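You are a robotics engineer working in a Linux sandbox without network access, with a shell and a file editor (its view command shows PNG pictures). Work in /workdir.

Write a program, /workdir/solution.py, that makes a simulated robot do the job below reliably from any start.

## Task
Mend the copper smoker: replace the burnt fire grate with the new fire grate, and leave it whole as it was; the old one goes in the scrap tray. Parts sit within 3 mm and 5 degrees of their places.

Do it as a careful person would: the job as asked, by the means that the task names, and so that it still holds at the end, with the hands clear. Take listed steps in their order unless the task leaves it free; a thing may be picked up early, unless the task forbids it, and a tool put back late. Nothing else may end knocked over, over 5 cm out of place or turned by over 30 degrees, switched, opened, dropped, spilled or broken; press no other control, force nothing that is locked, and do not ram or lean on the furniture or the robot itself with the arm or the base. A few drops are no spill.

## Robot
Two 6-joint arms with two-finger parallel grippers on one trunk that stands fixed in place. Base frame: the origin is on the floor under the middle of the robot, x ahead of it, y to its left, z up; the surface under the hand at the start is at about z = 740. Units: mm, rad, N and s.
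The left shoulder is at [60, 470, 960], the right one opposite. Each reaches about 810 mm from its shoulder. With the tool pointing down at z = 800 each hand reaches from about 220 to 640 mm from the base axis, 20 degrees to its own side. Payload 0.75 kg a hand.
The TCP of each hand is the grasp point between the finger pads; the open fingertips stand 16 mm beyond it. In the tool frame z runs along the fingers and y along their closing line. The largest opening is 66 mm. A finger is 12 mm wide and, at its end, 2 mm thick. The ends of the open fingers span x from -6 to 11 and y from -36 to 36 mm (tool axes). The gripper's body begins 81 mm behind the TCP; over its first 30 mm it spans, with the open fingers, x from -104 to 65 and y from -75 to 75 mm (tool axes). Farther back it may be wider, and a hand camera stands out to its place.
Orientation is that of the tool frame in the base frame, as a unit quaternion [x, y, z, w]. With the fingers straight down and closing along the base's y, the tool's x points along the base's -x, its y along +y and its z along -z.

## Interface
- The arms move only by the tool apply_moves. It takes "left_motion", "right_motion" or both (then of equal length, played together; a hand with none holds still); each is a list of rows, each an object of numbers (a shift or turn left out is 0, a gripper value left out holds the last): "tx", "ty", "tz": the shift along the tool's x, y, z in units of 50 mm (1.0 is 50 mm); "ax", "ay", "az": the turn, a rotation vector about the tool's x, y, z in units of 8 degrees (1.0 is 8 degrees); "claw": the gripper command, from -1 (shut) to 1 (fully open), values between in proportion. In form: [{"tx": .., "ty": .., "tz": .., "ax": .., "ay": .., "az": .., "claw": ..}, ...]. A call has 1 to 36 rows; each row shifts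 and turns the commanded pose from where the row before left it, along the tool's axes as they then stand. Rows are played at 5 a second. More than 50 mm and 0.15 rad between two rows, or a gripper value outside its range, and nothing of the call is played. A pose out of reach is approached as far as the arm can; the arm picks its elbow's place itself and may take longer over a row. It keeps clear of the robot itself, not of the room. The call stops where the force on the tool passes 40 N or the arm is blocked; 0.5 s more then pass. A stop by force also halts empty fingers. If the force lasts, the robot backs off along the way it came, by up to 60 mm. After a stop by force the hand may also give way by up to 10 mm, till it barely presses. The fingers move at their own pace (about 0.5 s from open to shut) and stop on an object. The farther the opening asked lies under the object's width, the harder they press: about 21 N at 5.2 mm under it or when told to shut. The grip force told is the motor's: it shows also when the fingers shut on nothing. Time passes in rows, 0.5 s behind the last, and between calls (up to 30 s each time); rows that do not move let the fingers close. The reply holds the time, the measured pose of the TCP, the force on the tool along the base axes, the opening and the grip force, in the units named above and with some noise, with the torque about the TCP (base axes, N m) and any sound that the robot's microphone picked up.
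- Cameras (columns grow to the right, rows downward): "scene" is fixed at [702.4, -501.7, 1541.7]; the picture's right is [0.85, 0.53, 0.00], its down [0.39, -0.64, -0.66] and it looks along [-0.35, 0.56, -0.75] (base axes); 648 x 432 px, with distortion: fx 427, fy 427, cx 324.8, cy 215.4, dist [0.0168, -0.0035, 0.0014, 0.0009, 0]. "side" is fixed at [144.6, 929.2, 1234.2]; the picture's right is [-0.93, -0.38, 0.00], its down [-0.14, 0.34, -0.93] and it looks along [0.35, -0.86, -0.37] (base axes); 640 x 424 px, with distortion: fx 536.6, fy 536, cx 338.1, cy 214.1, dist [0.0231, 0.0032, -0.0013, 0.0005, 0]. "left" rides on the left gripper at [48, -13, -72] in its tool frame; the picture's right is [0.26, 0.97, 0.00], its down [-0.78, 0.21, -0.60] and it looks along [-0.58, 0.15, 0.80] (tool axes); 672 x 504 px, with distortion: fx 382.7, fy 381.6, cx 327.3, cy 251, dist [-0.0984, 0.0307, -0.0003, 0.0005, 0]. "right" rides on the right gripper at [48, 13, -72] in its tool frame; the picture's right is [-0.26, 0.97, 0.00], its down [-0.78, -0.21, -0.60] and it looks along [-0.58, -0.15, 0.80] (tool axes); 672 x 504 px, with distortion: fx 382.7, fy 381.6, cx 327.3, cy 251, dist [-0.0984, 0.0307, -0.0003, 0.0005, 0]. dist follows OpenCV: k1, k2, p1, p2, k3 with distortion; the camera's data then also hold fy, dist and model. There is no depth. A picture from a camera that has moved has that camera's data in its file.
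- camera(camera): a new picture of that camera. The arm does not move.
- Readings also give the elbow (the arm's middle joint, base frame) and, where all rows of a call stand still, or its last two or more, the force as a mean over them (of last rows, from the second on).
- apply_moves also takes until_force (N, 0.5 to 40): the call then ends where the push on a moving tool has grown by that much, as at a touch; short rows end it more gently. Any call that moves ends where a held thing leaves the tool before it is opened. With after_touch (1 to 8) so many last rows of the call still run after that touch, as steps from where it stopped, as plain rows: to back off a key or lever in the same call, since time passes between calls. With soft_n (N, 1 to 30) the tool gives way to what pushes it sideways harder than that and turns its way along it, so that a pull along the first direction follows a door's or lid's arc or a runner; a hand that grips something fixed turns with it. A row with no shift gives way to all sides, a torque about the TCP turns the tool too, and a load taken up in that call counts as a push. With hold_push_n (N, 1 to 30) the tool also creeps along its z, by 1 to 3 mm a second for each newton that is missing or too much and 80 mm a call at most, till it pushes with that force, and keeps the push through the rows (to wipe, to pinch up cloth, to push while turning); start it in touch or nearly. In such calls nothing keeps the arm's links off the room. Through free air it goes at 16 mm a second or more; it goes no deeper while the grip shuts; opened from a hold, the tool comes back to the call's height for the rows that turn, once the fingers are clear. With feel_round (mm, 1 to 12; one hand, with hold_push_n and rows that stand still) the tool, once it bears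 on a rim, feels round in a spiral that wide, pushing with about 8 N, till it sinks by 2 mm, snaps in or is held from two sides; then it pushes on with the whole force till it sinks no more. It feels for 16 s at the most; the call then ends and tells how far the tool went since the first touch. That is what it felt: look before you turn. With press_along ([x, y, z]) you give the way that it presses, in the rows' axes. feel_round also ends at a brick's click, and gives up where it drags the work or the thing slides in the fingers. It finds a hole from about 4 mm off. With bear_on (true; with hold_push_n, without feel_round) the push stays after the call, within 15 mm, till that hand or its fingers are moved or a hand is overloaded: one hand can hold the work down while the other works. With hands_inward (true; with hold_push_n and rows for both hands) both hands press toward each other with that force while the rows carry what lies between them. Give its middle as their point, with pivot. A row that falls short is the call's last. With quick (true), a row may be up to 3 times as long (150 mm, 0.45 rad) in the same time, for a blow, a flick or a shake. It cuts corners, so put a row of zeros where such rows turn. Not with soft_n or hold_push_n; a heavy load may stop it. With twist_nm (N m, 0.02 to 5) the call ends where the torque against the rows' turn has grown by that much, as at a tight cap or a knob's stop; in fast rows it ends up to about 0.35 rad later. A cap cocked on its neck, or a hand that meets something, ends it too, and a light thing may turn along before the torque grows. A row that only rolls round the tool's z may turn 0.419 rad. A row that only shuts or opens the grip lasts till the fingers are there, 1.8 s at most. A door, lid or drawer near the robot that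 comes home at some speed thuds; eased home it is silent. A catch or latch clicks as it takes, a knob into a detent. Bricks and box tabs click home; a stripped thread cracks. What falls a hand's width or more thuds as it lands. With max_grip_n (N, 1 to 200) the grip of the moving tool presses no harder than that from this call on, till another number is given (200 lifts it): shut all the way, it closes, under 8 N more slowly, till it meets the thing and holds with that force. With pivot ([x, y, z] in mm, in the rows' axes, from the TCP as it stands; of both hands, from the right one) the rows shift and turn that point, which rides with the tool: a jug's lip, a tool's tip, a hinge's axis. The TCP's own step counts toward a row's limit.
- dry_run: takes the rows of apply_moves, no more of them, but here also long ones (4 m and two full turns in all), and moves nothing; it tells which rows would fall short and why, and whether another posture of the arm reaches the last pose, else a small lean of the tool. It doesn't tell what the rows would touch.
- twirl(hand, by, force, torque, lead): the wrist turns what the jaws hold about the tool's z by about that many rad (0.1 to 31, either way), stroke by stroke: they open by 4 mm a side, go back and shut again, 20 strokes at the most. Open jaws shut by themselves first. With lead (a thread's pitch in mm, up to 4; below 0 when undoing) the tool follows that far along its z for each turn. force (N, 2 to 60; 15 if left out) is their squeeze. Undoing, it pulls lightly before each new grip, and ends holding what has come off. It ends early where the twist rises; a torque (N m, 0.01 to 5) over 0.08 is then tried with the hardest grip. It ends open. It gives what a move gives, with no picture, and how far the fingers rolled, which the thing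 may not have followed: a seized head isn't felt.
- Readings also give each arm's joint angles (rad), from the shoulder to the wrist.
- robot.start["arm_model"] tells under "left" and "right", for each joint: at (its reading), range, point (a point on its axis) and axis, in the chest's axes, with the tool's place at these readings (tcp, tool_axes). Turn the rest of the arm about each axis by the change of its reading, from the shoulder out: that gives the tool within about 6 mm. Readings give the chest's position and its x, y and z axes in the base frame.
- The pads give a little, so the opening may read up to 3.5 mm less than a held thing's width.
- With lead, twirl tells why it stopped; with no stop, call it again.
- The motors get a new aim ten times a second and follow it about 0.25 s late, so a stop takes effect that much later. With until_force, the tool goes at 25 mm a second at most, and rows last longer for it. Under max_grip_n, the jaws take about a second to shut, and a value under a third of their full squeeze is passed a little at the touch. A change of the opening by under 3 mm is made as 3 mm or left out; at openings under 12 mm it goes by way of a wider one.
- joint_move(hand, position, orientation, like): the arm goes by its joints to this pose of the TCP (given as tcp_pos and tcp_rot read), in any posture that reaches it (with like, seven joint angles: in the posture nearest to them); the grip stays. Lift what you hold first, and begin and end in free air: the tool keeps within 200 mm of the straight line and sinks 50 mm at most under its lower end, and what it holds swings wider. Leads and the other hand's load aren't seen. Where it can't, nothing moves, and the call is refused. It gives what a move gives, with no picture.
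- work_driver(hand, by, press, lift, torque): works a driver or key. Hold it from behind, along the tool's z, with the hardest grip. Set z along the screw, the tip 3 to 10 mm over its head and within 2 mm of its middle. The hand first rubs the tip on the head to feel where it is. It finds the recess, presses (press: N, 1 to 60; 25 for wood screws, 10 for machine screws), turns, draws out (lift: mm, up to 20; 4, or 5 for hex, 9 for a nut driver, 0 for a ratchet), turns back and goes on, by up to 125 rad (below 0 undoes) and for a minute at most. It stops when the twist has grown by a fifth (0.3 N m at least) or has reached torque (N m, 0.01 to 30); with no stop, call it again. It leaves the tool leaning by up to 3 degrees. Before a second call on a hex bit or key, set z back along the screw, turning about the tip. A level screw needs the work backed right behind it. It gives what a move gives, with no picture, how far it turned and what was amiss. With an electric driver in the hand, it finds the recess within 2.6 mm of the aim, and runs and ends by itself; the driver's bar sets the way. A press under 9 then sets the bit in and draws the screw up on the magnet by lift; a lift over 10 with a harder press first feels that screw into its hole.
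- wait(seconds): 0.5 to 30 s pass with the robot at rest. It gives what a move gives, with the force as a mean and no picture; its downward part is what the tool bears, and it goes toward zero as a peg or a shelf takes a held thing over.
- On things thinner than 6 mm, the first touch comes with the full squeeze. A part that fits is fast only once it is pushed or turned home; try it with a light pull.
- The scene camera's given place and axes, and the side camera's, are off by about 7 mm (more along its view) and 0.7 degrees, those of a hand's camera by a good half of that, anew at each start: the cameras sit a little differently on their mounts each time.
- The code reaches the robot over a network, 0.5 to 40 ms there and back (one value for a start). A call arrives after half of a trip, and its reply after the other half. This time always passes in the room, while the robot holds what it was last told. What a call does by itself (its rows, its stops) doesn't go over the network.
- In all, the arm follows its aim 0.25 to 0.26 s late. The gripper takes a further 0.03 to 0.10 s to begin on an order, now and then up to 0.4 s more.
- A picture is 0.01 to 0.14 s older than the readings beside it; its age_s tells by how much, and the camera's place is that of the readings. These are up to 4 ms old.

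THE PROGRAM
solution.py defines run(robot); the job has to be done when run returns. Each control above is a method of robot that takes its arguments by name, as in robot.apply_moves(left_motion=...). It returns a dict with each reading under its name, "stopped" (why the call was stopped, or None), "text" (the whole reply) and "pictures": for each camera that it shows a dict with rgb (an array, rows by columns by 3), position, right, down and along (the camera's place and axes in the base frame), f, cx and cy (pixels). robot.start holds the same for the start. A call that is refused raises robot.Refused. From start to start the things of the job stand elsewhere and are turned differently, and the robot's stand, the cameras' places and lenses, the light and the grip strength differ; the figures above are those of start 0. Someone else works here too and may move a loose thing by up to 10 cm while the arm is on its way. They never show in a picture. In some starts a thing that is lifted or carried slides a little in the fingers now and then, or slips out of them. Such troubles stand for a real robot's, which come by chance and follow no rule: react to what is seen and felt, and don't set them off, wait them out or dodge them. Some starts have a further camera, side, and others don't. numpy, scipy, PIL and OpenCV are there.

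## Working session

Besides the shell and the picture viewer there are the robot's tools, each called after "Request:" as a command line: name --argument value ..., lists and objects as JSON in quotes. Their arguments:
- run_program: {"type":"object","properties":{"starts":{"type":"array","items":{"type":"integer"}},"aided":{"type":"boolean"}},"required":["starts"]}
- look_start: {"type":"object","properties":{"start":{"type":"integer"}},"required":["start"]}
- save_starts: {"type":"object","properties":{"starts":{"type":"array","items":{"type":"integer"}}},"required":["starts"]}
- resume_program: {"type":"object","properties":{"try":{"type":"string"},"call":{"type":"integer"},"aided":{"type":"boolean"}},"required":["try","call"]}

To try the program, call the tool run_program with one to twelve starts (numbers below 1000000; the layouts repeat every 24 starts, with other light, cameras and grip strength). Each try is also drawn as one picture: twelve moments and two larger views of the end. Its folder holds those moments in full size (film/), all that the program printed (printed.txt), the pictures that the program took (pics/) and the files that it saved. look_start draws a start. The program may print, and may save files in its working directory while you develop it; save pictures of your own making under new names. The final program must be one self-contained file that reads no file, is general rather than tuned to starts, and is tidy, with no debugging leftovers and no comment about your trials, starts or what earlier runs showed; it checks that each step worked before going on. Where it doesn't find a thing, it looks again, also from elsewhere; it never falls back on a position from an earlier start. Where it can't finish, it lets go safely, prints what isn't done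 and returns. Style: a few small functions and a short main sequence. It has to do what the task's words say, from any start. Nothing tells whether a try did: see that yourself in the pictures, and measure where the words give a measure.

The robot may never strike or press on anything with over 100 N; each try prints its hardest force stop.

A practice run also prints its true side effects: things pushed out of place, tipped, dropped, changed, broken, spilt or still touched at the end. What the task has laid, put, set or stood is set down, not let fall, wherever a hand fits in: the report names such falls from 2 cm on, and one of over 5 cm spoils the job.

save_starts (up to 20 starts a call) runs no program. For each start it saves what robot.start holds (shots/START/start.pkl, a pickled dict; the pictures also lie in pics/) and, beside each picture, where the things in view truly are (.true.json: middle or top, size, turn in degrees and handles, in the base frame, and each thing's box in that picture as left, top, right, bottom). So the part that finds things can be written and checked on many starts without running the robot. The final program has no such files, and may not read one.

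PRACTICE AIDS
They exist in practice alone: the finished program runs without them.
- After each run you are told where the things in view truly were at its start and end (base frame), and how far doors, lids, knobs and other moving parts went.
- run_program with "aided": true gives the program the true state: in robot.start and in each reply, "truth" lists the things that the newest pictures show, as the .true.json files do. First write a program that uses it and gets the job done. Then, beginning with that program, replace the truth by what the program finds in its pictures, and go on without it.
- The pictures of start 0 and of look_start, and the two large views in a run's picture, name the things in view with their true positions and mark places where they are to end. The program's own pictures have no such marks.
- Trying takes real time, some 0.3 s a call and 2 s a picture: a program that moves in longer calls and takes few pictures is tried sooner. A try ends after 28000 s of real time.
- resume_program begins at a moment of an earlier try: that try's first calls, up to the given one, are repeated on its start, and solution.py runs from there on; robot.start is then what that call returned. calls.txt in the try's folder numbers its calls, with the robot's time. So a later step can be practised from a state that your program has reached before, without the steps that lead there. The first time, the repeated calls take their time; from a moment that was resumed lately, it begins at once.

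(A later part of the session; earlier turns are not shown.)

```bash
cd /workdir && sed -n 1,420p final.py
```

```text
"""Mends the copper smoker: takes it apart, swaps its fire grate and puts it together again.

Both hands first look over the table; the pictures calibrate the arms and show where things are.
Then one part after the other is found again, gripped, carried, set down and checked by a new picture.
The next move always follows from where the parts are seen to be, so mishaps are made good on the way.
"""
from collections import Counter, namedtuple
from copy import copy
from functools import lru_cache, partial
from itertools import combinations, compress, islice, product, takewhile

import cv2
import numpy as np
from scipy.sparse import coo_matrix
from scipy.sparse.csgraph import connected_components
from scipy.spatial.transform import Rotation

TABLE = 740.0
UP = np.array([0.0, 0.0, 1.0])
JOINTS = [0, 1, 3, 4, 5, 6]


# ---------------------------------------------------------------- geometry

def turn(vector):
    return Rotation.from_rotvec(vector).as_matrix()


def turn_of(matrix):
    return Rotation.from_matrix(matrix).as_rotvec()


def unit(v):
    return v / (np.linalg.norm(v, axis=-1, keepdims=True) + 1e-12)


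def level(a, b):
    """The level distance between points."""
    return np.linalg.norm(np.asarray(a)[..., :2] - np.asarray(b)[..., :2], axis=-1)


def frame(position, axes=np.eye(3)):
    """A 4x4 pose; the axes are made exactly orthonormal."""
    u, _, v = np.linalg.svd(np.asarray(axes, float))
    pose = np.eye(4)
    pose[:3, :3], pose[:3, 3] = u @ v, position
    return pose


def carry(pose, points):
    return np.asarray(points, float) @ pose[:3, :3].T + pose[:3, 3]


def shifted(pose, shift):
    return frame(pose[:3, 3] + shift, pose[:3, :3])


def nudged(pose, step):
    """The pose shifted by step[:3] and turned about its own origin by step[3:], in base axes."""
    return frame(pose[:3, 3] + step[:3], turn(step[3:]) @ pose[:3, :3])


def gap(a, b):
    """The step that takes pose b to pose a."""
    return np.r_[a[:3, 3] - b[:3, 3], turn_of(a[:3, :3] @ b[:3, :3].T)]


def heading_of(pose):
    return np.arctan2(pose[1, 0], pose[0, 0])


def hand_axes(heading, lean=0.0):
    """Tool axes: fingers down, leaning toward the heading, and closing level across it."""
    return turn(UP * heading) @ turn([0, -lean, 0]) @ np.diag([-1.0, 1.0, -1.0])


class Chain:
    """The nominal kinematics of one arm."""

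    def __init__(self, model, chest):
        self.at = np.array(model["at"])[JOINTS]
        self.range = np.array(model["range"])[JOINTS]
        self.points = carry(chest, np.array(model["point"])[JOINTS])
        self.axes = unit(np.array(model["axis"])[JOINTS]) @ chest[:3, :3].T
        self.tool = chest @ frame(model["tcp"], np.transpose(model["tool_axes"]))
        self.shoulder = self.points[1]

    def forward(self, q):
        """The tool's pose and its Jacobian at these joint angles."""
        pose, points, axes = np.eye(4), [], []
        for point, axis, spin in zip(self.points, self.axes, turn(self.axes * (q - self.at)[:, None])):
            points.append(carry(pose, point))
            axes.append(pose[:3, :3] @ axis)
            link = np.eye(4)
            link[:3, :3], link[:3, 3] = spin, point - spin @ point
            pose = pose @ link
        pose = pose @ self.tool
        return pose, np.c_[np.cross(axes, pose[:3, 3] - np.array(points)), axes].T

    def inverse(self, pose, q):
        """The joint angles near q that give this pose, or None."""
        for _ in range(40):
            now, jacobian = self.forward(q)
            miss = gap(pose, now)
            if np.abs(miss[:3]).max() < 0.01 and np.abs(miss[3:]).max() < 1e-4:
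                return q
            step = np.linalg.lstsq(jacobian, miss, rcond=None)[0]
            q = q + step * min(1, 0.4 / np.abs(step).max())
        return None


# ---------------------------------------------------------------- pictures

def camera_pose(picture):
    return frame(picture["position"], np.transpose([picture["right"], picture["down"], picture["along"]]))


def sample(image, pixels):
    """The image's values at these pixels; zero outside it."""
    flat = np.zeros((-(-pixels[..., 0].size // 1024) * 1024, 2), np.float32)
    flat[:pixels[..., 0].size] = pixels.reshape(-1, 2)
    values = cv2.remap(image, flat.reshape(-1, 1024, 2), None, cv2.INTER_LINEAR)
    return values.reshape((len(flat),) + image.shape[2:])[:pixels[..., 0].size].reshape(pixels.shape[:-1] + image.shape[2:])


class View:
    """A picture with its lens and the pose of its camera."""

    def __init__(self, picture, pose):
        self.rgb, self.pose = picture["rgb"], pose
        self.focal = np.array([picture["f"], picture.get("fy", picture["f"])])
        self.middle = np.array([picture["cx"], picture["cy"]])
        self.dist = np.array(picture.get("dist", np.zeros(5)), float)
        self.free = np.ones(self.rgb.shape[:2], np.float32)

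    @property
    def eye(self):
        return self.pose[:3, 3]

    def flat(self, pixels):
        """Pixels as undistorted directions (x, y, 1) in the camera's axes."""
        bent = (np.reshape(pixels, (-1, 1, 2)) - self.middle) / self.focal
        xy = cv2.undistortPointsIter(bent, np.eye(3), self.dist, None, None, (3, 20, 1e-8))
        return np.c_[xy[:, 0], np.ones(len(xy))]

    def pixels(self, points):
        local = (points - self.eye) @ self.pose[:3, :3]
        x, y = np.moveaxis(np.clip(local[..., :2] / np.maximum(local[..., 2:], 1e-3), -2, 2), -1, 0)
        k1, k2, p1, p2, k3 = self.dist
        r = x * x + y * y
        gain = 1 + r * (k1 + r * (k2 + r * k3))
        bent = [x * gain + 2 * p1 * x * y + p2 * (r + 2 * x * x), y * gain + 2 * p2 * x * y + p1 * (r + 2 * y * y)]
        return np.stack(bent, -1) * self.focal + self.middle

    def outline(self, points, tangents):
        """Pixels of points on an edge, and the directions across the edge there."""
        pixels = self.pixels(points)
        return pixels, unit(self.pixels(points + 0.1 * tangents) - pixels)[..., ::-1] * [-1, 1]

    @lru_cache(maxsize=14)
    def slopes(self, blur):
        """The gradients of the blurred picture's logarithm and of its redness, in thousandths."""
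        colour = np.float32(self.rgb)
        soft = cv2.GaussianBlur(np.dstack([np.log(colour + 10), (colour[..., 0] - colour[..., 2]) / (0.7 * colour.mean())]), (0, 0), blur)
        return [np.int16(cv2.Sobel(soft, -1, *d, scale=blur * 300).round()) for d in ((1, 0), (0, 1))]

    def contrast(self, pixels, across, blur, copper):
        """How steeply the colour changes at these pixels in these directions; with `copper`, how steeply it turns redder."""
        gx, gy = (sample(g, pixels) for g in self.slopes(blur))
        slope = (gx * across[..., :1] + gy * across[..., 1:]) / 1000
        return np.maximum(slope[..., 3], 0) if copper else np.linalg.norm(slope[..., :3], axis=-1)

    def evidence(self, points, tangents, blur, copper=False):
        """From 0 to 1: how well the picture shows an edge at each of these points."""
        pixels, across = self.outline(points, tangents)
        sharp = self.contrast(pixels, across, blur, copper) - 1.5 * self.contrast(pixels, across[..., ::-1] * [-1, 1], blur, copper)
        free = sample(self.free, pixels)
        return np.clip(sharp / 0.15, 0, 1) * free, free

    def edges(self, points, tangents, reach, copper):
        """For each point: the pixel of the best edge within reach, the direction across it and a weight."""
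        pixels, across = self.outline(points, tangents)
        steps = np.arange(-reach, reach + 0.1, 0.5)
        line = pixels[:, None] + steps[:, None] * across[:, None]
        power = self.contrast(line, across[:, None], 1.0, copper)
        peak = (power[:, 1:-1] >= power[:, :-2]) & (power[:, 1:-1] > power[:, 2:])
        merit = np.sqrt(power[:, 1:-1]) * peak * np.exp(-(steps[1:-1] / reach) ** 2)
        n, k = np.arange(len(pixels)), merit.argmax(1) + 1
        before, top, after = power[n, k - 1], power[n, k], power[n, k + 1]
        shift = steps[k] + np.clip(0.25 * (before - after) / (before - 2 * top + after - 1e-9), -0.25, 0.25)
        aligned = top > 1.5 * self.contrast(line[n, k], across[:, ::-1] * [-1, 1], 1.0, copper)
        weight = np.clip(top / 0.08 - 0.4, 0, 1) * peak[n, k - 1] * aligned * (sample(self.free, line).min(1) > 0.9)
        return pixels + shift[:, None] * across, across, weight


def fit_edges(views, edges_of, state, spread, reaches, copper=False):
    """Bends `state` till the edges that edges_of(view, state) predicts lie on those of the pictures.

    edges_of gives points and tangents in the thing's own axes, and a function from a state to the thing's pose.
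    Returns the state and the share of the visible edge points that were met."""
    start, state = np.array(state, float), np.array(state, float)
    for reach in reaches:
        misses, slopes, weights, visible, due = [], [], [], 0, 30
        for view in views:
            points, tangents, pose_of = edges_of(view, state)
            if not len(points):
                continue
            pose = pose_of(state)
            found, across, weight = view.edges(carry(pose, points), tangents @ pose[:3, :3].T, reach, copper)
            here = view.pixels(carry(pose, points))
            visible, due = visible + (sample(view.free, here) > 0.9).sum(), max(due, 0.5 * len(points))
            misses.append(((found - here) * across).sum(1))
            slopes.append(np.transpose([((view.pixels(carry(pose_of(state + d), points)) - here) * across).sum(1) / d.sum()
                                        for d in np.diag(np.multiply(spread, 1e-3))]))
            weights.append(weight)
        if not misses:
            return state, 0.0
        miss, slope, weight = np.concatenate(misses), np.vstack(slopes), np.concatenate(weights)
        step = np.zeros_like(state)
        for scale in (reach, reach / 2, reach / 3, reach / 4):
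            trust = weight / (1 + ((miss - slope @ step) / scale) ** 2) ** 2 * 0.5
            step = np.linalg.solve(slope.T @ (slope * trust[:, None]) + np.diag(np.power(spread, -2.0)),
                                   slope.T @ (miss * trust) + (start - state) / np.square(spread))
        state = state + step
    return state, (weight * (np.abs(miss - slope @ step) < 1.0)).sum() / max(visible, due)


def grid(*axes):
    return np.stack(np.meshgrid(*axes, indexing="ij"), -1).reshape(-1, len(axes))


def finger_edges():
    """Points and tangents along the outline of the open fingers, in the tool's axes."""
    lines = [((0.7, 33, 16), (7.5, 33, 16), 12), ((-1.7, 33.2, 13.5), (-16.5, 37.2, -29), 24), ((9.7, 36.6, 13), (15.3, 47.7, -14), 24)]
    points = np.vstack([np.linspace(a, b, n) for a, b, n in lines])
    tangents = np.vstack([np.tile(unit(np.subtract(b, a)), (n, 1)) for a, b, n in lines])
    return np.vstack([points, points * [1, -1, 1]]), np.vstack([tangents, tangents * [1, -1, 1]])


def camera_seat(pictures, mount):
    """Where the hand's camera truly sits, from the open fingers in its pictures."""
    view = View({**pictures[0], "rgb": np.median([p["rgb"] for p in pictures], axis=0)}, mount)
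    points, tangents = finger_edges()
    shifts = grid(np.arange(-12, 13, 1.5), np.arange(-12, 13, 1.5), np.arange(-14, 15, 2.0))
    shift = shifts[view.evidence(points + shifts[:, None], tangents, 3.0)[0].sum(1).argmax()]
    state, _ = fit_edges([view], lambda v, s: (points, tangents, lambda s: nudged(np.eye(4), s)),
                         np.r_[shift, 0, 0, 0], [5, 5, 5, 0.003, 0.003, 0.003], (8, 5, 3, 2))
    return np.linalg.inv(nudged(np.eye(4), state)) @ mount


def finger_shadow(view, tool, width):
    """Marks the part of a hand camera's picture that the fingers hide."""
    shape = np.array([(-2, -1, 17.5), (10.5, -1, 17.5), (10.5, 3.5, 17.5), (-2, 3.5, 17.5), (-26, 4, -52), (25, -1, -52),
                      (22, 22, -28), (-18, 22, -28), (25, 45, -52), (-26, 45, -52)])
    ends = np.vstack([np.linspace(a, b, 9) for a in shape for b in shape])
    for side in (-1, 1):
        pixels = view.pixels(carry(tool, (ends + [0, width / 2, 0]) * [1, side, 1]))
        cv2.fillConvexPoly(view.free, cv2.convexHull(np.int32(pixels)), 0)


# ---------------------------------------------------------------- calibration


class Build:
    """How an arm truly is: joint offsets, sag under its weight and the camera's seat."""
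    SPREAD = np.r_[np.radians([1, 1.5, 1.5, 3, 3, 3]), [0.3] * 3, np.radians([0.3] * 3), np.radians([1, 1]), 2]

    def __init__(self, chain, mount):
        self.chain, self.seat, self.error = chain, mount, np.zeros(len(self.SPREAD))

    def offsets(self, q, error):
        jacobian = self.chain.forward(q)[1]
        levers = jacobian[2, 1:3] / 500
        return error[:6] + np.r_[0, error[12:14] * levers, 0, 0, 0]

    def tool(self, q, error=None):
        error = self.error if error is None else error
        return shifted(self.chain.forward(q + self.offsets(q, error))[0], UP * error[14])

    def mount(self, error=None):
        return nudged(np.eye(4), (self.error if error is None else error)[6:12]) @ self.seat

    def camera(self, q, error=None):
        return self.tool(q, error) @ self.mount(error)

    def camera_slopes(self, q):
        here = self.camera(q)
        return np.transpose([gap(self.camera(q, self.error + d), here) / d.sum()
                             for d in np.diag(self.SPREAD * 1e-3)])


def features(view):
    """SIFT features, as directions and codes; faint ones, as on the table, are brought out first."""
    grey = np.log(cv2.GaussianBlur(cv2.cvtColor(view.rgb, cv2.COLOR_RGB2GRAY).astype(np.float32), (0, 0), 0.7) + 10)
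    detail = grey - cv2.GaussianBlur(grey, (0, 0), 12)
    image = np.uint8(np.clip(128 + 100 * detail / (cv2.GaussianBlur(detail ** 2, (0, 0), 14) + 4e-4) ** 0.35, 0, 255))
    keys, codes = cv2.SIFT_create(2000, contrastThreshold=0.015, edgeThreshold=12).detectAndCompute(image, np.uint8(view.free))
    return view.flat(np.array([k.pt for k in keys]) - 0.25), np.sqrt(codes / codes.sum(1, keepdims=True))


def matches(a, b, slack):
    """Index pairs of the features that two views share, at most `slack` pixels from where the poses allow."""
    rays_a, rays_b = (np.float32(unit(v.spots @ v.pose[:3, :3].T)) for v in (a, b))
    likeness = a.codes @ b.codes.T * (np.abs(np.float32(unit(np.cross(rays_a, b.eye - a.eye))) @ rays_b.T) < slack / 380)
    best = likeness.argmax(1)
    second, first = np.sqrt(np.maximum(2 - 2 * np.partition(likeness, -2, axis=1)[:, -2:], 0)).T
    i = np.flatnonzero((first < np.minimum(0.75 * second, 0.42)) & (likeness.argmax(0)[best] == np.arange(len(best))))
    if slack > 5 and len(i) >= 10:
        keep = cv2.findEssentialMat(a.spots[i, :2], b.spots[best[i], :2], np.eye(3), cv2.USAC_FAST, 0.999, 0.002)[1]
        i = i[:0] if keep is None else i[keep[:, 0] > 0]
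    return [(k, best[k]) for k in i] if len(i) >= 10 else []


def landmarks(views, own, cross):
    """Points seen in several views: their places, and for each sighting the view, point and direction.

    `own` is the slack between views of one arm, `cross` that between the arms."""
    first = np.cumsum([0] + [len(v.spots) for v in views])
    links = np.array([(first[i] + m, first[j] + n) for (i, a), (j, b) in combinations(enumerate(views), 2)
                      if a.build is b.build or cross for m, n in matches(a, b, own if a.build is b.build else cross)])
    label = connected_components(coo_matrix((np.ones(len(links)), links.T), (first[-1],) * 2), directed=False)[1]
    seen_by = np.repeat(np.arange(len(views)), np.diff(first))
    spots = np.vstack([v.spots for v in views])
    poses = np.array([v.pose for v in views])
    rays = unit(np.einsum("nij,nj->ni", poses[seen_by, :3, :3], spots))
    places, sightings = [], []
    for track in np.flatnonzero(np.bincount(label) >= 3):
        k = np.flatnonzero(label == track)
        k = k[np.unique(seen_by[k], return_index=True)[1]]
        eyes = poses[seen_by[k], :3, 3]
        across = np.eye(3) - rays[k, :, None] * rays[k, None, :]
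        if len(k) < 3 or np.linalg.eigvalsh(across.mean(0))[0] < 0.003:
            continue
        place = np.linalg.solve(across.sum(0), np.einsum("nij,nj->i", across, eyes))
        slack = own if len({views[n].build for n in seen_by[k]}) == 1 else cross
        if place[2] > TABLE - 80 and np.linalg.norm(unit(place - eyes) - rays[k], axis=1).max() < slack / 380:
            sightings += [(seen_by[n], len(places), *spots[n, :2]) for n in k]
            places.append(place)
    sightings = np.array(sightings)
    return np.array(places), sightings[:, 0].astype(int), sightings[:, 1].astype(int), sightings[:, 2:]


def on_table(places):
    """Which landmarks lie in the widest level plane near the table's height."""
    near = np.abs(places[:, 2] - TABLE) < 20
    area = near / (np.linalg.norm(places[:, None] - places, axis=2) < 40).sum(1)
    a, b, c = places[np.random.default_rng(0).choice(len(places), (3, 3000), p=area / area.sum())]
    normals = unit(np.cross(b - a, c - a))
    inside = np.abs(normals @ places.T - (normals * a).sum(1)[:, None]) < 1.5
    return inside[np.argmax(inside @ area * (np.abs(normals[:, 2]) > 0.9995))] & near


def adjust(views, builds, own, cross):
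    """Bundle adjustment of the arms' errors on the landmarks, which it returns."""
    places, by, of, seen = landmarks(views, own, cross)
    n, size = len(views), len(Build.SPREAD)
    play = np.zeros((n, 6))
    spread = np.r_[np.tile(Build.SPREAD, len(builds)), np.tile([0.4] * 3 + [0.001] * 3, n)]
    flush = np.zeros(len(places), bool)
    for sweep in range(24):
        if sweep in (0, 3, 8):
            chain = np.zeros((6 * n, len(spread)))
            chain[:, size * len(builds):] = np.eye(6 * n)
            for i, view in enumerate(views):
                k = builds.index(view.build) * size
                chain[6 * i:6 * i + 6, k:k + size] = view.build.camera_slopes(view.q)
        if sweep in (12, 16, 20):
            flush = on_table(places)
        poses = np.array([nudged(v.build.camera(v.q), p) for v, p in zip(views, play)])
        reach, axes = places[of] - poses[by, :3, 3], poses[by, :3, :3]
        local = np.einsum("ni,nij->nj", reach, axes)
        miss = (local[:, :2] / local[:, 2:] - seen) * 380
        weight = 1 / np.sqrt(1 + (miss ** 2).sum(1) / max(0.4, min(max(own, cross) / 2, 15) * 0.75 ** sweep) ** 2) / 0.4
        slope = np.concatenate([np.tile(np.eye(2), (len(of), 1, 1)), -local[:, :2, None] / local[:, 2:, None]], 2)
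        d_place = slope @ axes.transpose(0, 2, 1) * (380 * weight / local[:, 2])[:, None, None]
        d_pose = np.zeros((len(of), 2, n, 6))
        d_pose[np.arange(len(of)), :, by] = np.concatenate([-d_place, np.cross(d_place, reach[:, None])], 2)
        d_pose, error = d_pose.reshape(len(of), 2, -1), miss * weight[:, None]
        alone, mixed, pull = np.tile(np.eye(3) * 1e-5, (len(places), 1, 1)), np.zeros((len(places), 3, 6 * n)), np.zeros_like(places)
        np.add.at(alone, of, d_place.transpose(0, 2, 1) @ d_place)
        np.add.at(mixed, of, d_place.transpose(0, 2, 1) @ d_pose)
        np.add.at(pull, of, np.einsum("nij,ni->nj", d_place, error))
        alone[flush, 2, 2] += 2
        pull[flush, 2] += 2 * (places[flush, 2] - TABLE)
        follow, drift = np.linalg.solve(alone, mixed), np.linalg.solve(alone, pull[..., None])[..., 0]
        d_pose, mixed = d_pose.reshape(-1, 6 * n), mixed.reshape(-1, 6 * n)
        stiffness = d_pose.T @ d_pose - mixed.T @ follow.reshape(-1, 6 * n)
        force = d_pose.T @ error.ravel() - mixed.T @ drift.ravel()
        state = np.r_[np.concatenate([b.error for b in builds]), play.ravel()]
        step = -np.linalg.solve(chain.T @ stiffness @ chain + np.diag(spread ** -2.0), chain.T @ force + state / spread ** 2)
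        for k, build in enumerate(builds):
            build.error = build.error + step[k * size:(k + 1) * size]
        play += step[size * len(builds):].reshape(n, 6)
        places -= drift + follow @ (chain @ step)
    for view, p in zip(views, play):
        view.pose = nudged(view.build.camera(view.q), p)
    return places


def calibrate(views, builds):
    """Learns the arms' errors from their views: each arm by itself, then both together. Returns the landmarks."""
    for view in views:
        view.spots, view.codes = features(view)
    for own, cross in ((60, 0), (2.5, 35), (2, 2.5)):
        places = adjust(views, builds, own, cross)
    return places


# ---------------------------------------------------------------- arms

STRETCHED = 0.42
WRIST = (0, 0, -200)
STIFFNESS = np.array([50, 130, 200, 10, 40, 10]) * 1000.0


class Trouble(Exception):
    """A step that did not work."""


class Impasse(Trouble):
```

```bash
cd /workdir && sed -n 420,860p final.py
```

```text
class Impasse(Trouble):
    """A step that there seems to be no way to do."""


def between(a, b, share):
    return nudged(a, gap(b, a) * share)


def eased(*steps):
    """Shares of a way, for rows that begin and end gently and are at most one of these steps long."""
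    count = int(max(steps) * 1.3) + 1
    even = np.arange(1, count + 1) / count
    return even - 0.3 * np.sin(2 * np.pi * even) / (2 * np.pi)


class Friction:
    """How far each joint trails its aim when it runs either way; learnt as the arm moves."""

    def __init__(self):
        self.state = np.radians([[0, 0.22], [-1.0, 0.9], [-0.22, 0.4], [0, 0.18], [0, 0.35], [0, 0.25]])
        self.cover = np.array([np.diag(np.square([w, w]) * 0.2) for w in self.state[:, 1]])

    @property
    def band(self):
        return self.state[:, 0] + np.array([[-1], [1]]) * self.state[:, 1]

    def learn(self, lag, way, travel):
        for j, (_, width) in enumerate(self.state):
            self.cover[j] += np.diag([0.06, 0.02]) * width ** 2 * (0.1 + travel)
            if way[j]:
                row = np.array([1, way[j]])
                gain = self.cover[j] @ row / (row @ self.cover[j] @ row + 0.0015 ** 2)
                self.state[j] += gain * np.clip(lag[j] - row @ self.state[j], -0.01, 0.01)
                self.cover[j] -= np.outer(gain, row @ self.cover[j])
        self.state[:, 1] = np.maximum(self.state[:, 1], 0.001)


class Arm:
    """One arm, moved in true coordinates. It tracks the joint angles last commanded, `aim`.

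    `load` is the thing that it carries with the grip `pinch`, and `hold` that thing's pose in the tool's axes."""
    load, pinch, hold, heard = None, None, None, ""

    def __init__(self, robot, side):
        self.robot, self.side, self.sign = robot, side, 1 if side == "left" else -1
        start = robot.start
        self.chain = Chain(start["arm_model"][side], frame(start["chest position"], np.transpose(start["chest axes"])))
        self.note(start)
        self.mount = np.linalg.inv(self.reading) @ camera_pose(start["pictures"][side])
        self.build, self.friction = Build(self.chain, self.mount), Friction()
        self.anchor()

    def note(self, reply):
        self.reply = reply
        q = np.array(reply[self.side + "_joint angles"])[JOINTS]
        self.reading = frame(reply[self.side + "_tcp_pos"], self.chain.forward(q)[0][:3, :3])
        exact = self.chain.inverse(self.reading, q)
        self.q = q if exact is None else exact
        self.width = reply[self.side + "_gripper_width"]
        self.force = np.array(reply[self.side + "_ft_force"])
        self.heard += str(reply.get("heard") or "")
        if self.load:
            self.load.pose = self.pose @ self.hold
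            if self.width < 0.3 * self.pinch.width or "left the tool" in str(reply["stopped"]):
                lost, self.load, self.aim = self.load, None, self.q
                raise Trouble(f"the {lost.name} slipped out of the fingers")

    @property
    def pose(self):
        return self.build.tool(self.q)

    def anchor(self):
        """Commands a known pose, so that rows can be counted from it. Needs free air."""
        self.aim = self.q + self.friction.state[:, 0]
        pose = self.chain.forward(self.aim)[0]
        self.note(self.robot.joint_move(hand=self.side, position=pose[:3, 3].tolist(), like=np.insert(self.aim, 2, 0).tolist(),
                                        orientation=Rotation.from_matrix(pose[:3, :3]).as_quat().tolist()))

    def joints_for(self, pose, near=None, bend=STRETCHED):
        """The readings at which the tool truly has this pose; None if it is out of reach."""
        if np.linalg.norm(carry(pose, WRIST) - self.chain.shoulder) > 620:
            return None
        q = self.q if near is None else near
        true = self.chain.inverse(shifted(pose, -UP * self.build.error[14]), q)
        if true is None:
            return None
        q = true - self.build.offsets(true, self.build.error)
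        return q if self.allows(q, bend) else None

    def allows(self, q, bend):
        """Whether these joint angles keep off the joints' ends, and off a straight elbow or wrist."""
        return (np.abs(q - self.chain.range.mean(1)) < np.ptp(self.chain.range, axis=1) / 2 - 0.06).all() and q[2] > bend and q[4] > 0.15

    def posture(self, pose):
        """The same, in the arm's usual posture, however it stands now."""
        return self.joints_for(pose, np.array([-self.sign * self.bearing(pose[:3, 3]), 0.4, 1.4, 0, 1.2, 0]))

    def reaches(self, pose):
        return self.posture(pose) is not None

    def play(self, aims, claw=None, rest=1, **options):
        """Sends joint aims as rows."""
        aims = list(aims) + [aims[-1]] * rest
        for first in range(0, len(aims), 36):
            poses = [self.chain.forward(q)[0] for q in [self.aim] + aims[first:first + 36]]
            steps = [np.linalg.inv(a) @ b for a, b in zip(poses, poses[1:])]
            rows = [dict(zip(("tx", "ty", "tz", "ax", "ay", "az"),
                             np.r_[s[:3, 3] / 50, np.degrees(turn_of(s[:3, :3])) / 8].round(6).tolist())) for s in steps]
            if claw is not None:
                rows[0]["claw"] = float(claw)
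            self.note(self.robot.apply_moves(**{self.side + "_motion": rows}, **options))
            if self.reply["stopped"]:
                self.aim = self.q
                raise Trouble(f"the {self.side} arm was {self.reply['stopped'].split(';')[0]}")
            self.aim = aims[first:first + 36][-1]

    def line(self, poses, step):
        """Joint angles along straight lines through the poses; None if they leave the arm's reach."""
        path = [self.q]
        for a, b in zip([self.pose, *poses], poses):
            for share in eased(np.linalg.norm(gap(b, a)[:3]) / step, np.linalg.norm(gap(b, a)[3:]) / 0.08):
                path.append(self.joints_for(between(a, b, share), path[-1], min(0.3, self.q[2] - 0.05)))
                if path[-1] is None:
                    return None
        return path[1:]

    def follow(self, path, free=True, **options):
        """Runs through these joint angles, with aims that lead by what friction holds back."""
        before, aims, lag, run = self.q, [], self.aim - self.q, np.zeros(6)
        for q, change in zip(path, np.diff([before, *path], axis=0)):
            lag = np.clip(lag + 10 * change, *self.friction.band)
            run = np.where(run * change > 0, run, 0) + change
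            aims.append(q + lag)
        self.play(aims, **options)
        if free:
            self.friction.learn(self.aim - self.q, np.sign(run) * (np.abs(run) > 0.008), np.abs(self.q - before)[1:3].sum())

    def go(self, *poses, step=25, **options):
        path = self.line(poses, step)
        if path is None:
            raise Trouble(f"the {self.side} arm cannot reach {poses[-1][:3, 3].round()}")
        self.follow(path, **options)

    def settle(self, pose, point=(0, 0, 0), within=1.0, tries=4):
        """Creeps till a point that rides with the tool is where this pose puts it."""
        goal = self.joints_for(pose)
        for _ in range(tries):
            miss = carry(pose, point) - carry(self.pose, point)
            if np.linalg.norm(miss * [1, 1, 0.5]) < within:
                break
            short, lag, band = goal - self.q, self.aim - self.q, self.friction.band
            edge = np.where(short > 0, np.maximum(band[1] - 0.001, lag), np.minimum(band[0] + 0.001, lag))
            self.play([np.where(np.abs(short) > 0.001, goal + edge, self.aim)])

    def bear(self, pose, force):
        """Pulls up or presses down at this pose, by aiming as far past it as the soft joints give under that force."""
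        q = self.joints_for(pose, bend=0.3)
        if q is None:
            raise Trouble(f"the {self.side} arm cannot reach {pose[:3, 3].round()}")
        give = self.chain.forward(q)[1][2] * force / STIFFNESS
        self.play([q + np.where(give > 0, *self.friction.band[::-1]) + give], rest=2)

    def grip(self, width, **options):
        self.play([self.aim], claw=np.clip(width / 33 - 1, -1, 1), rest=3, **options)

    def look(self):
        picture = self.robot.camera(camera=self.side)["pictures"][self.side]
        return self.view_of(picture, self.q, self.width)

    def view_of(self, picture, near, width):
        q = self.chain.inverse(camera_pose(picture) @ np.linalg.inv(self.mount), near)
        q = near if q is None else q
        view = View(picture, self.build.camera(q))
        view.build, view.q, view.tool = self.build, q, self.build.tool(q)
        finger_shadow(view, view.tool, width)
        return view

    def bearing(self, point):
        x, y = np.asarray(point)[:2] - self.chain.shoulder[:2]
        return np.arctan2(y, x)

    def around(self, reach, bearing, height, heading=0, lean=0, roll=0):
        """A pose given from the shoulder, in mm and degrees; bearing and heading count toward the other arm."""
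        bearing, heading, lean, roll = np.radians([-self.sign * bearing, -self.sign * (bearing + heading), lean, self.sign * roll])
        place = self.chain.shoulder[:2] + reach * np.array([np.cos(bearing), np.sin(bearing)])
        return frame([*place, height], hand_axes(heading, lean) @ turn([roll, 0, 0]))

    @property
    def home(self):
        return self.around(300, 12, 1090)


SURVEY = [(290, -8, 1075, -15, -22, 0), (370, 4, 1060, 15, -2, 8), (330, 22, 1070, -35, -16, 0), (370, 30, 1050, 45, -14, 14),
          (320, 50, 1080, -30, -22, -10), (420, 55, 1045, -50, -6, 12), (400, 62, 1040, 5, -20, -14), (470, 45, 1060, 30, 0, 0),
          (440, 35, 1050, -25, -8, 0), (300, 40, 1045, 15, -4, 10), (390, 22, 1090, 75, -8, -12), (310, 45, 1130, -5, -18, 0)]
RISES = (0, 25, -12)


def survey(arms, rise=0):
    """Looks over the table with both hands and learns from the pictures how the arms truly are."""
    views = []
    for arm, other in (arms, arms[::-1]):
        other.go(other.home)
        shots = []
        for place in SURVEY:
            arm.go(shifted(arm.around(*place), UP * rise), step=30, rest=2)
            shots.append((arm.robot.camera(camera=arm.side)["pictures"][arm.side], arm.q, arm.reading))
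        mounts = np.array([np.linalg.inv(reading) @ camera_pose(picture) for picture, _, reading in shots]).mean(0)
        arm.mount = frame(mounts[:3, 3], mounts[:3, :3])
        arm.build.seat = camera_seat([picture for picture, _, _ in shots], arm.mount)
        views += [arm.view_of(picture, q, arm.width) for picture, q, _ in shots]
    return views, calibrate(views, [arm.build for arm in arms])


# ---------------------------------------------------------------- round parts

PAD = np.array([4.0, 0.0, 8.0])
FAINT, LIKELY, SURE, CERTAIN = 0.25, 0.3, 0.42, 0.55
Grip = namedtuple("Grip", "height aside opening width squeeze")


class Thing:
    """Something round about its own z, which starts at its foot.

    `outline` runs round its wall as (radius, height); `rings` are the circles that show as edges.
    With `copper`, the picture is redder outside a ring, or inside if its radius is negative.
    `seat` is its foot's height over the smoker's; on the way there it meets something at each of its `gates`.
    Fallen over, it comes to rest with one of its `tilts`, in degrees. `grip` takes it by its head, `tail` by its other end.
    `site` says how it was last seen to stand, and `perch` at what height if it is caught on something in the smoker."""

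    def __init__(self, name, outline, rings, seat=0, gates=(), grip=None, tail=None, tilts=(), copper=False):
        self.name, self.outline, self.rings = name, np.array(outline, float), np.array(rings, float)
        self.seat, self.gates, self.grip, self.tail, self.tilts, self.copper = seat, gates, grip, tail, tilts, copper
        self.radius, self.height = self.outline.max(0)
        self.flip = tipped(0, [np.pi, 0, 0], self.height / 2)
        self.pose, self.site, self.perch, self.tries = None, None, 0, 0

    @property
    def place(self):
        return self.pose[:3, 3]

    @property
    def middle(self):
        return carry(self.pose, UP * self.height / 2)

    def hides(self, points, eye):
        """Which of these points its wall hides from the eye; all in its own axes."""
        (r0, z0), (r1, z1) = self.outline[:-1].T, self.outline[1:].T
        z1 = np.where(z1 == z0, z0 - 0.05, z1)
        slope, ray = (r1 - r0) / (z1 - z0), eye - points
        wall, rise = r0 + slope * (points[:, 2:] - z0), slope * ray[:, 2:]
        a = (ray[:, :2] ** 2).sum(1, keepdims=True) - rise ** 2
        b = (ray[:, :2] * points[:, :2]).sum(1, keepdims=True) - rise * wall
        spare = b * b - a * ((points[:, :2] ** 2).sum(1, keepdims=True) - wall ** 2)
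        t = (np.array([-1, 1])[:, None, None] * np.sqrt(np.abs(spare)) - b) / (a + 1e-12)
        along = (points[:, 2:] + t * ray[:, 2:] - z0) / (z1 - z0)
        far = t * np.linalg.norm(ray, axis=1, keepdims=True) > 1.0
        return ((spare > 0) & far & (t < 1) & (along >= 0) & (along <= 1)).any((0, 2))

    def distance(self, points):
        """How far these points, in its own axes, lie outside it."""
        here, a, b = np.c_[level(points, [0, 0]), points[:, 2]][:, None], self.outline[:-1], self.outline[1:]
        along = np.clip(((here - a) * (b - a)).sum(2) / ((b - a) ** 2).sum(1), 0, 1)
        walls = (here[..., 1] > a[:, 1]) & (here[..., 1] < b[:, 1]) & (here[..., 0] < a[:, 0] + (b - a)[:, 0] * along)
        return np.linalg.norm(a + (b - a) * along[..., None] - here, axis=2).min(1) * np.where(walls.any(1), -1, 1)

    def edges(self, pose, eye, others=(), pitch=3.0):
        """Points and tangents, in its own axes, of the rings and side lines that the eye sees when it has this pose."""
        own = carry(np.linalg.inv(pose), eye)
        points, tangents, clear = [], [], []
        for r, z in self.rings:
            if abs(own[2] - z) < 0.3 * np.hypot(*own[:2]) and r < self.rings[self.rings[:, 1] == z, 0].max():
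                continue
            angle = np.linspace(0, 2 * np.pi, int((abs(r) * 3 + 50) / pitch), endpoint=False)
            out = np.c_[np.cos(angle), np.sin(angle), 0 * angle]
            points.append(out * r + UP * z), tangents.append(np.cross(UP, out)), clear.append(0 * out)
        for (r0, z0), (r1, z1) in zip(self.outline, self.outline[1:]):
            cosine = (r0 + (own[2] - z0) * (r1 - r0) / max(z1 - z0, 1e-6)) / np.hypot(*own[:2])
            if z1 - z0 > 8 and abs(cosine) < 1 and not self.copper:
                for angle in np.arctan2(own[1], own[0]) + np.arccos(cosine) * np.array([-1, 1]):
                    out = np.array([np.cos(angle), np.sin(angle), 0])
                    line = np.linspace(out * r0 + UP * z0, out * r1 + UP * z1, int((z1 - z0) / pitch / 1.5) + 3)[1:-1]
                    points.append(line), tangents.append(0 * line + unit(out * (r1 - r0) + UP * (z1 - z0))), clear.append(0 * line + out * 0.3)
        points, tangents = np.vstack(points), np.vstack(tangents)
        hidden = self.hides(points + np.vstack(clear), own)
        for other in others:
            riding = level(other.place, self.place) < 30
            into = np.linalg.inv(shifted(other.pose, (pose[:3, 3] - self.place) * [1, 1, 0] * riding))
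            hidden |= other.hides(carry(into @ pose, points), carry(into, eye))
        return points[~hidden], tangents[~hidden]

    def fit(self, views, start, spread, others=(), pivot=0):
        """The pose near `start` that matches the pictures best, and the share of its edges that they show."""
        def pose_of(state):
            return start @ tipped(state[:3], np.r_[state[3:], 0], pivot)

        state, share = fit_edges(views, lambda v, s: (*self.edges(pose_of(s), v.eye, others), pose_of), np.zeros(5), spread, (4, 3, 2), self.copper)
        return pose_of(state), share

    def best_fit(self, views, starts, *how):
        """The best fit from any of these poses, tried also a little nearer to the eye and farther from it."""
        found = best(self.fit(views, start, *how) for start in starts)
        ray = unit(carry(found[0], UP * self.height) - views[-1].eye)
        return best([found] + [self.fit(views, shifted(found[0], ray * d), *how) for d in (-2, 2) if not self.copper])

    def likeness(self, views, pose, shifts, step, others=()):
        """How well the pictures show it at each of these shifts from the pose, which lie `step` apart."""
        shown, seen = np.zeros(len(shifts)), np.zeros(len(shifts))
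        tiles = np.unique(np.round(shifts / 70), axis=0, return_inverse=True)[1].ravel()
        probes = carry(pose, self.rings[:, 1:] * UP) + grid([-40, 0, 40], [-40, 0, 40], [0])[:, None]
        for view, tile in product(views, range(tiles.max() + 1)):
            k = tiles == tile
            middle = shifts[k].mean(0)
            if sample(view.free, view.pixels(probes + middle)).any():
                points, tangents = self.edges(shifted(pose, middle), view.eye, others, 3 + step)
                if len(points):
                    points = carry(pose, points)
                    scale = view.focal[0] / np.linalg.norm(points + middle - view.eye, axis=1).mean()
                    blur = 1.5 ** np.clip(np.round(np.log(0.45 * step * scale) / np.log(1.5)), 0, 4)
                    evidence, free = view.evidence(points + shifts[k, None], tangents @ pose[:3, :3].T, blur, self.copper)
                    shown[k] += evidence.sum(1)
                    seen[k] += free.sum(1)
        return shown / (seen + 0.25 * seen.max() + 1)

    def search_near(self, views, pose, reach, others=()):
        """Looks for it within a few millimetres of this pose. Returns the best pose and its share."""
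        near = grid(np.arange(-reach, reach + 0.1), np.arange(-reach, reach + 0.1), [0] if self.copper else [-2.5, 0, 2.5])
        starts = [np.zeros(3), *peaks(near, self.likeness(views, pose, near, 1, others), 1.5, 3)]
        spread = [2, 2, 0.2 if self.copper else 1, 0.003, 0.003]
        return self.best_fit(views, [shifted(pose, start) for start in starts], spread, others)

    def search(self, views, pose, reach, others=()):
        """The same, within a wide `reach` (x, y) of this pose, wherever nothing else stands."""
        shifts = grid(np.arange(-reach[0], reach[0] + 1, 4), np.arange(-reach[1], reach[1] + 1, 4), [0])
        for other in others:
            if level(other.place, self.place) > 30:
                shifts = shifts[level(shifts + pose[:3, 3], other.place) > 45]
        starts = peaks(shifts, self.likeness(views, pose, shifts, 4, others), 12, 5)
        return best(self.search_near(views, shifted(pose, start), 6, others) for start in starts)

    def likeliest(self, views, poses, shifts, step, others=()):
        """These poses, each moved by the best of these shifts, in the order in which the pictures show them best."""
        scores = np.array([self.likeness(views, pose, shifts, step, others) for pose in poses])
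        return [shifted(poses[k], shifts[scores[k].argmax()]) for k in np.argsort(-scores.max(1))]

    def search_in_hand(self, view, pose, others=()):
        """Its pose between the fingers, where it may have slid or swung from this one, and the share of its edges shown."""
        shifts = grid(np.arange(-9, 9.1, 1.5), [0], np.arange(-21, 6.1, 1.5)) @ pose[:3, :3].T
        swung = [pose @ tipped(0, [0, swing, 0], self.grip.height) for swing in np.arange(-0.16, 0.161, 0.02)]
        how = [1.5, 1, 1.5, 0.015, 0.015], others, self.grip.height
        stayed, slid = self.fit([view], pose, *how), self.best_fit([view], self.likeliest([view], swung, shifts, 1.5, others)[:4], *how)
        return slid if slid[1] > max(stayed[1] + 0.08, SURE + 0.03) else stayed

    def lying(self, place, tilt, heading):
        """Its pose when it lies on the table with its middle over this place and its head that way."""
        axes = turn(UP * heading) @ turn([0, tilt, 0])
        depth = (self.outline @ [np.sin(tilt), -np.cos(tilt)]).max()
        return frame([*(place[:2] - axes[:2, 2] * self.height / 2), TABLE + depth], axes)

    def search_lying(self, views, pose, others=()):
        """Looks for it close to this lying pose, from which it may have rolled a little."""
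        for step in (3.5, 1.2):
            around = np.arange(-3, 4) * step
            turned = [pose @ tipped(0, pose[2, :3] * angle, self.height / 2) for angle in around / 50]
            pose = self.likeliest(views, turned, grid(around, around, [0]), step, others)[0]
        return best(self.fit(views, shifted(pose, pose[:3, 1] * aside), [1, 2, 2, 0.03, 0.015], others, self.height / 2) for aside in range(-6, 7, 2))

    def search_fallen(self, views, place, reach, others=()):
        """Looks for it lying in any way within a wide `reach` (x, y) of this place."""
        shifts = grid(np.arange(-reach[0], reach[0] + 1, 8), np.arange(-reach[1], reach[1] + 1, 8), [0])
        for other in others:
            shifts = shifts[level(shifts + place, other.middle) > 45]
        poses = [self.lying(place, *np.radians(angles)) for angles in product(self.tilts, range(0, 360, 15))]
        scores = np.array([self.likeness(views[::2], pose, shifts, 8) for pose in poses])
        starts = peaks(np.c_[shifts[:, :2], np.arange(len(shifts))], scores.max(0), 15, 8)
        return best(self.search_lying(views, shifted(poses[scores[:, k].argmax()], shifts[k]), others) for k in np.int32(starts)[:, 2])


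def peaks(shifts, scores, apart, count):
    """The best few shifts that lie well apart."""
    shifts, found = shifts[np.argsort(-scores)], []
    while len(shifts) and len(found) < count:
        found.append(shifts[0])
        shifts = shifts[level(shifts, shifts[0]) > apart]
    return found


def best(fits):
    return max(fits, key=lambda fit: fit[1])


def tipped(shift, tilt, pivot):
    """A shift, and a tilt about the point of z at this height."""
    return frame(shift + UP * pivot - turn(tilt) @ UP * pivot, turn(tilt))


def make_things():
    """The smoker's body, the burnt grate, the new one, and what stands on a grate from the inside out."""
    rim, roll = Grip(106, 36.5, 20, 2, 15), Grip(123, 0, 66, 53, 10)
    grate = ([(39.1, 17.5), (39.1, 19.5), (2.9, 19.5), (2.9, 120), (6.8, 124), (6.8, 135.6), (3.9, 140), (0, 140)],
             [(39.1, 19.5), (6.8, 124), (6.8, 135.6), (3.9, 140)],
             4, (120, 102.5), Grip(130, 0, 32, 12.5, 200), Grip(80, 0, 32, 5, 200), [105.5, 90])
    return [
        Thing("smoker's body", [(51, 0), (51, 4), (42.2, 4), (42.2, 93), (51, 93), (51, 95.7), (42.2, 95.7), (42.2, 103), (45.9, 103),
                                (45.9, 107.5), (42.2, 107.5), (42.2, 120), (40.3, 120), (40.3, 4), (0, 4)],
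              [(40.3, 120), (-45.9, 107.5)], copper=True),
        Thing("burnt grate", *grate),
        Thing("new grate", *grate),
        Thing("liner", [(37.8, 0), (37.8, 108), (36.85, 112), (35.25, 112), (35.25, 0)],
              [(37.8, 0), (36.85, 112), (35.25, 112), (35.25, 0)], 24, (144, 120), rim, rim, [90]),
        Thing("fuel cartridge", [(27.8, 0), (28.2, 12), (28.2, 118), (28, 130), (9.65, 130), (9.65, 0)],
              [(27.8, 0)] + [(r, 130) for r in (28, 25.5, 23.85, 13.6, 11.9, 9.65)], 24, (144,), roll, roll, [90]),
        Thing("spark screen", [(31.9, 0), (31.9, 12), (6.9, 12), (6.9, 25.6), (5, 28), (0, 28)],
              [(31.9, 0), (31.9, 12), (6.9, 12), (6.9, 25.6), (5, 28)], 144, (154,), Grip(23, 0, 32, 12.5, 200)),
        Thing("funnel top", [(45.3, 0), (45.3, 50), (12.5, 89.6), (12.5, 114), (10.3, 114), (10.3, 89.6)],
              [(45.3, 0), (45.3, 50), (12.5, 89.6), (12.5, 114), (10.3, 114)],
              108, (172, 120), Grip(102, 0, 46, 23.8, 200), Grip(107, 44.5, 20, 1.5, 15), [117, 90])]


# ---------------------------------------------------------------- the table

CELL = 4
CELLS = np.stack(np.meshgrid(np.arange(100, 860, CELL), np.arange(-700, 800, CELL), indexing="ij"), -1)


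def from_above(view, height):
    """The picture laid on the level plane at this height, and which of its cells it shows."""
    points = np.concatenate([CELLS, np.full(CELLS.shape[:2] + (1,), height)], -1)
    pixels, rays = view.pixels(points), unit(points - view.eye)
    seen = (sample(view.free, pixels) > 0.99) & (rays @ view.pose[:3, 2] > 0.6) & (rays[..., 2] < -0.45)
    return sample(cv2.GaussianBlur(view.rgb, (0, 0), 1.5), pixels), seen


def bare_table(views):
    """For each cell, how far it is to the nearest one that is not bare table."""
    votes, count = np.zeros(CELLS.shape[:2]), np.zeros(CELLS.shape[:2])
    for view in views:
        colour, seen = from_above(view, TABLE)
        shade = np.log(cv2.medianBlur(colour, 5) + 5.0)
        usual = shade[seen & (shade[..., 1] >= np.median(shade[seen][:, 1]))]
        shade -= np.median(usual, axis=0)
```

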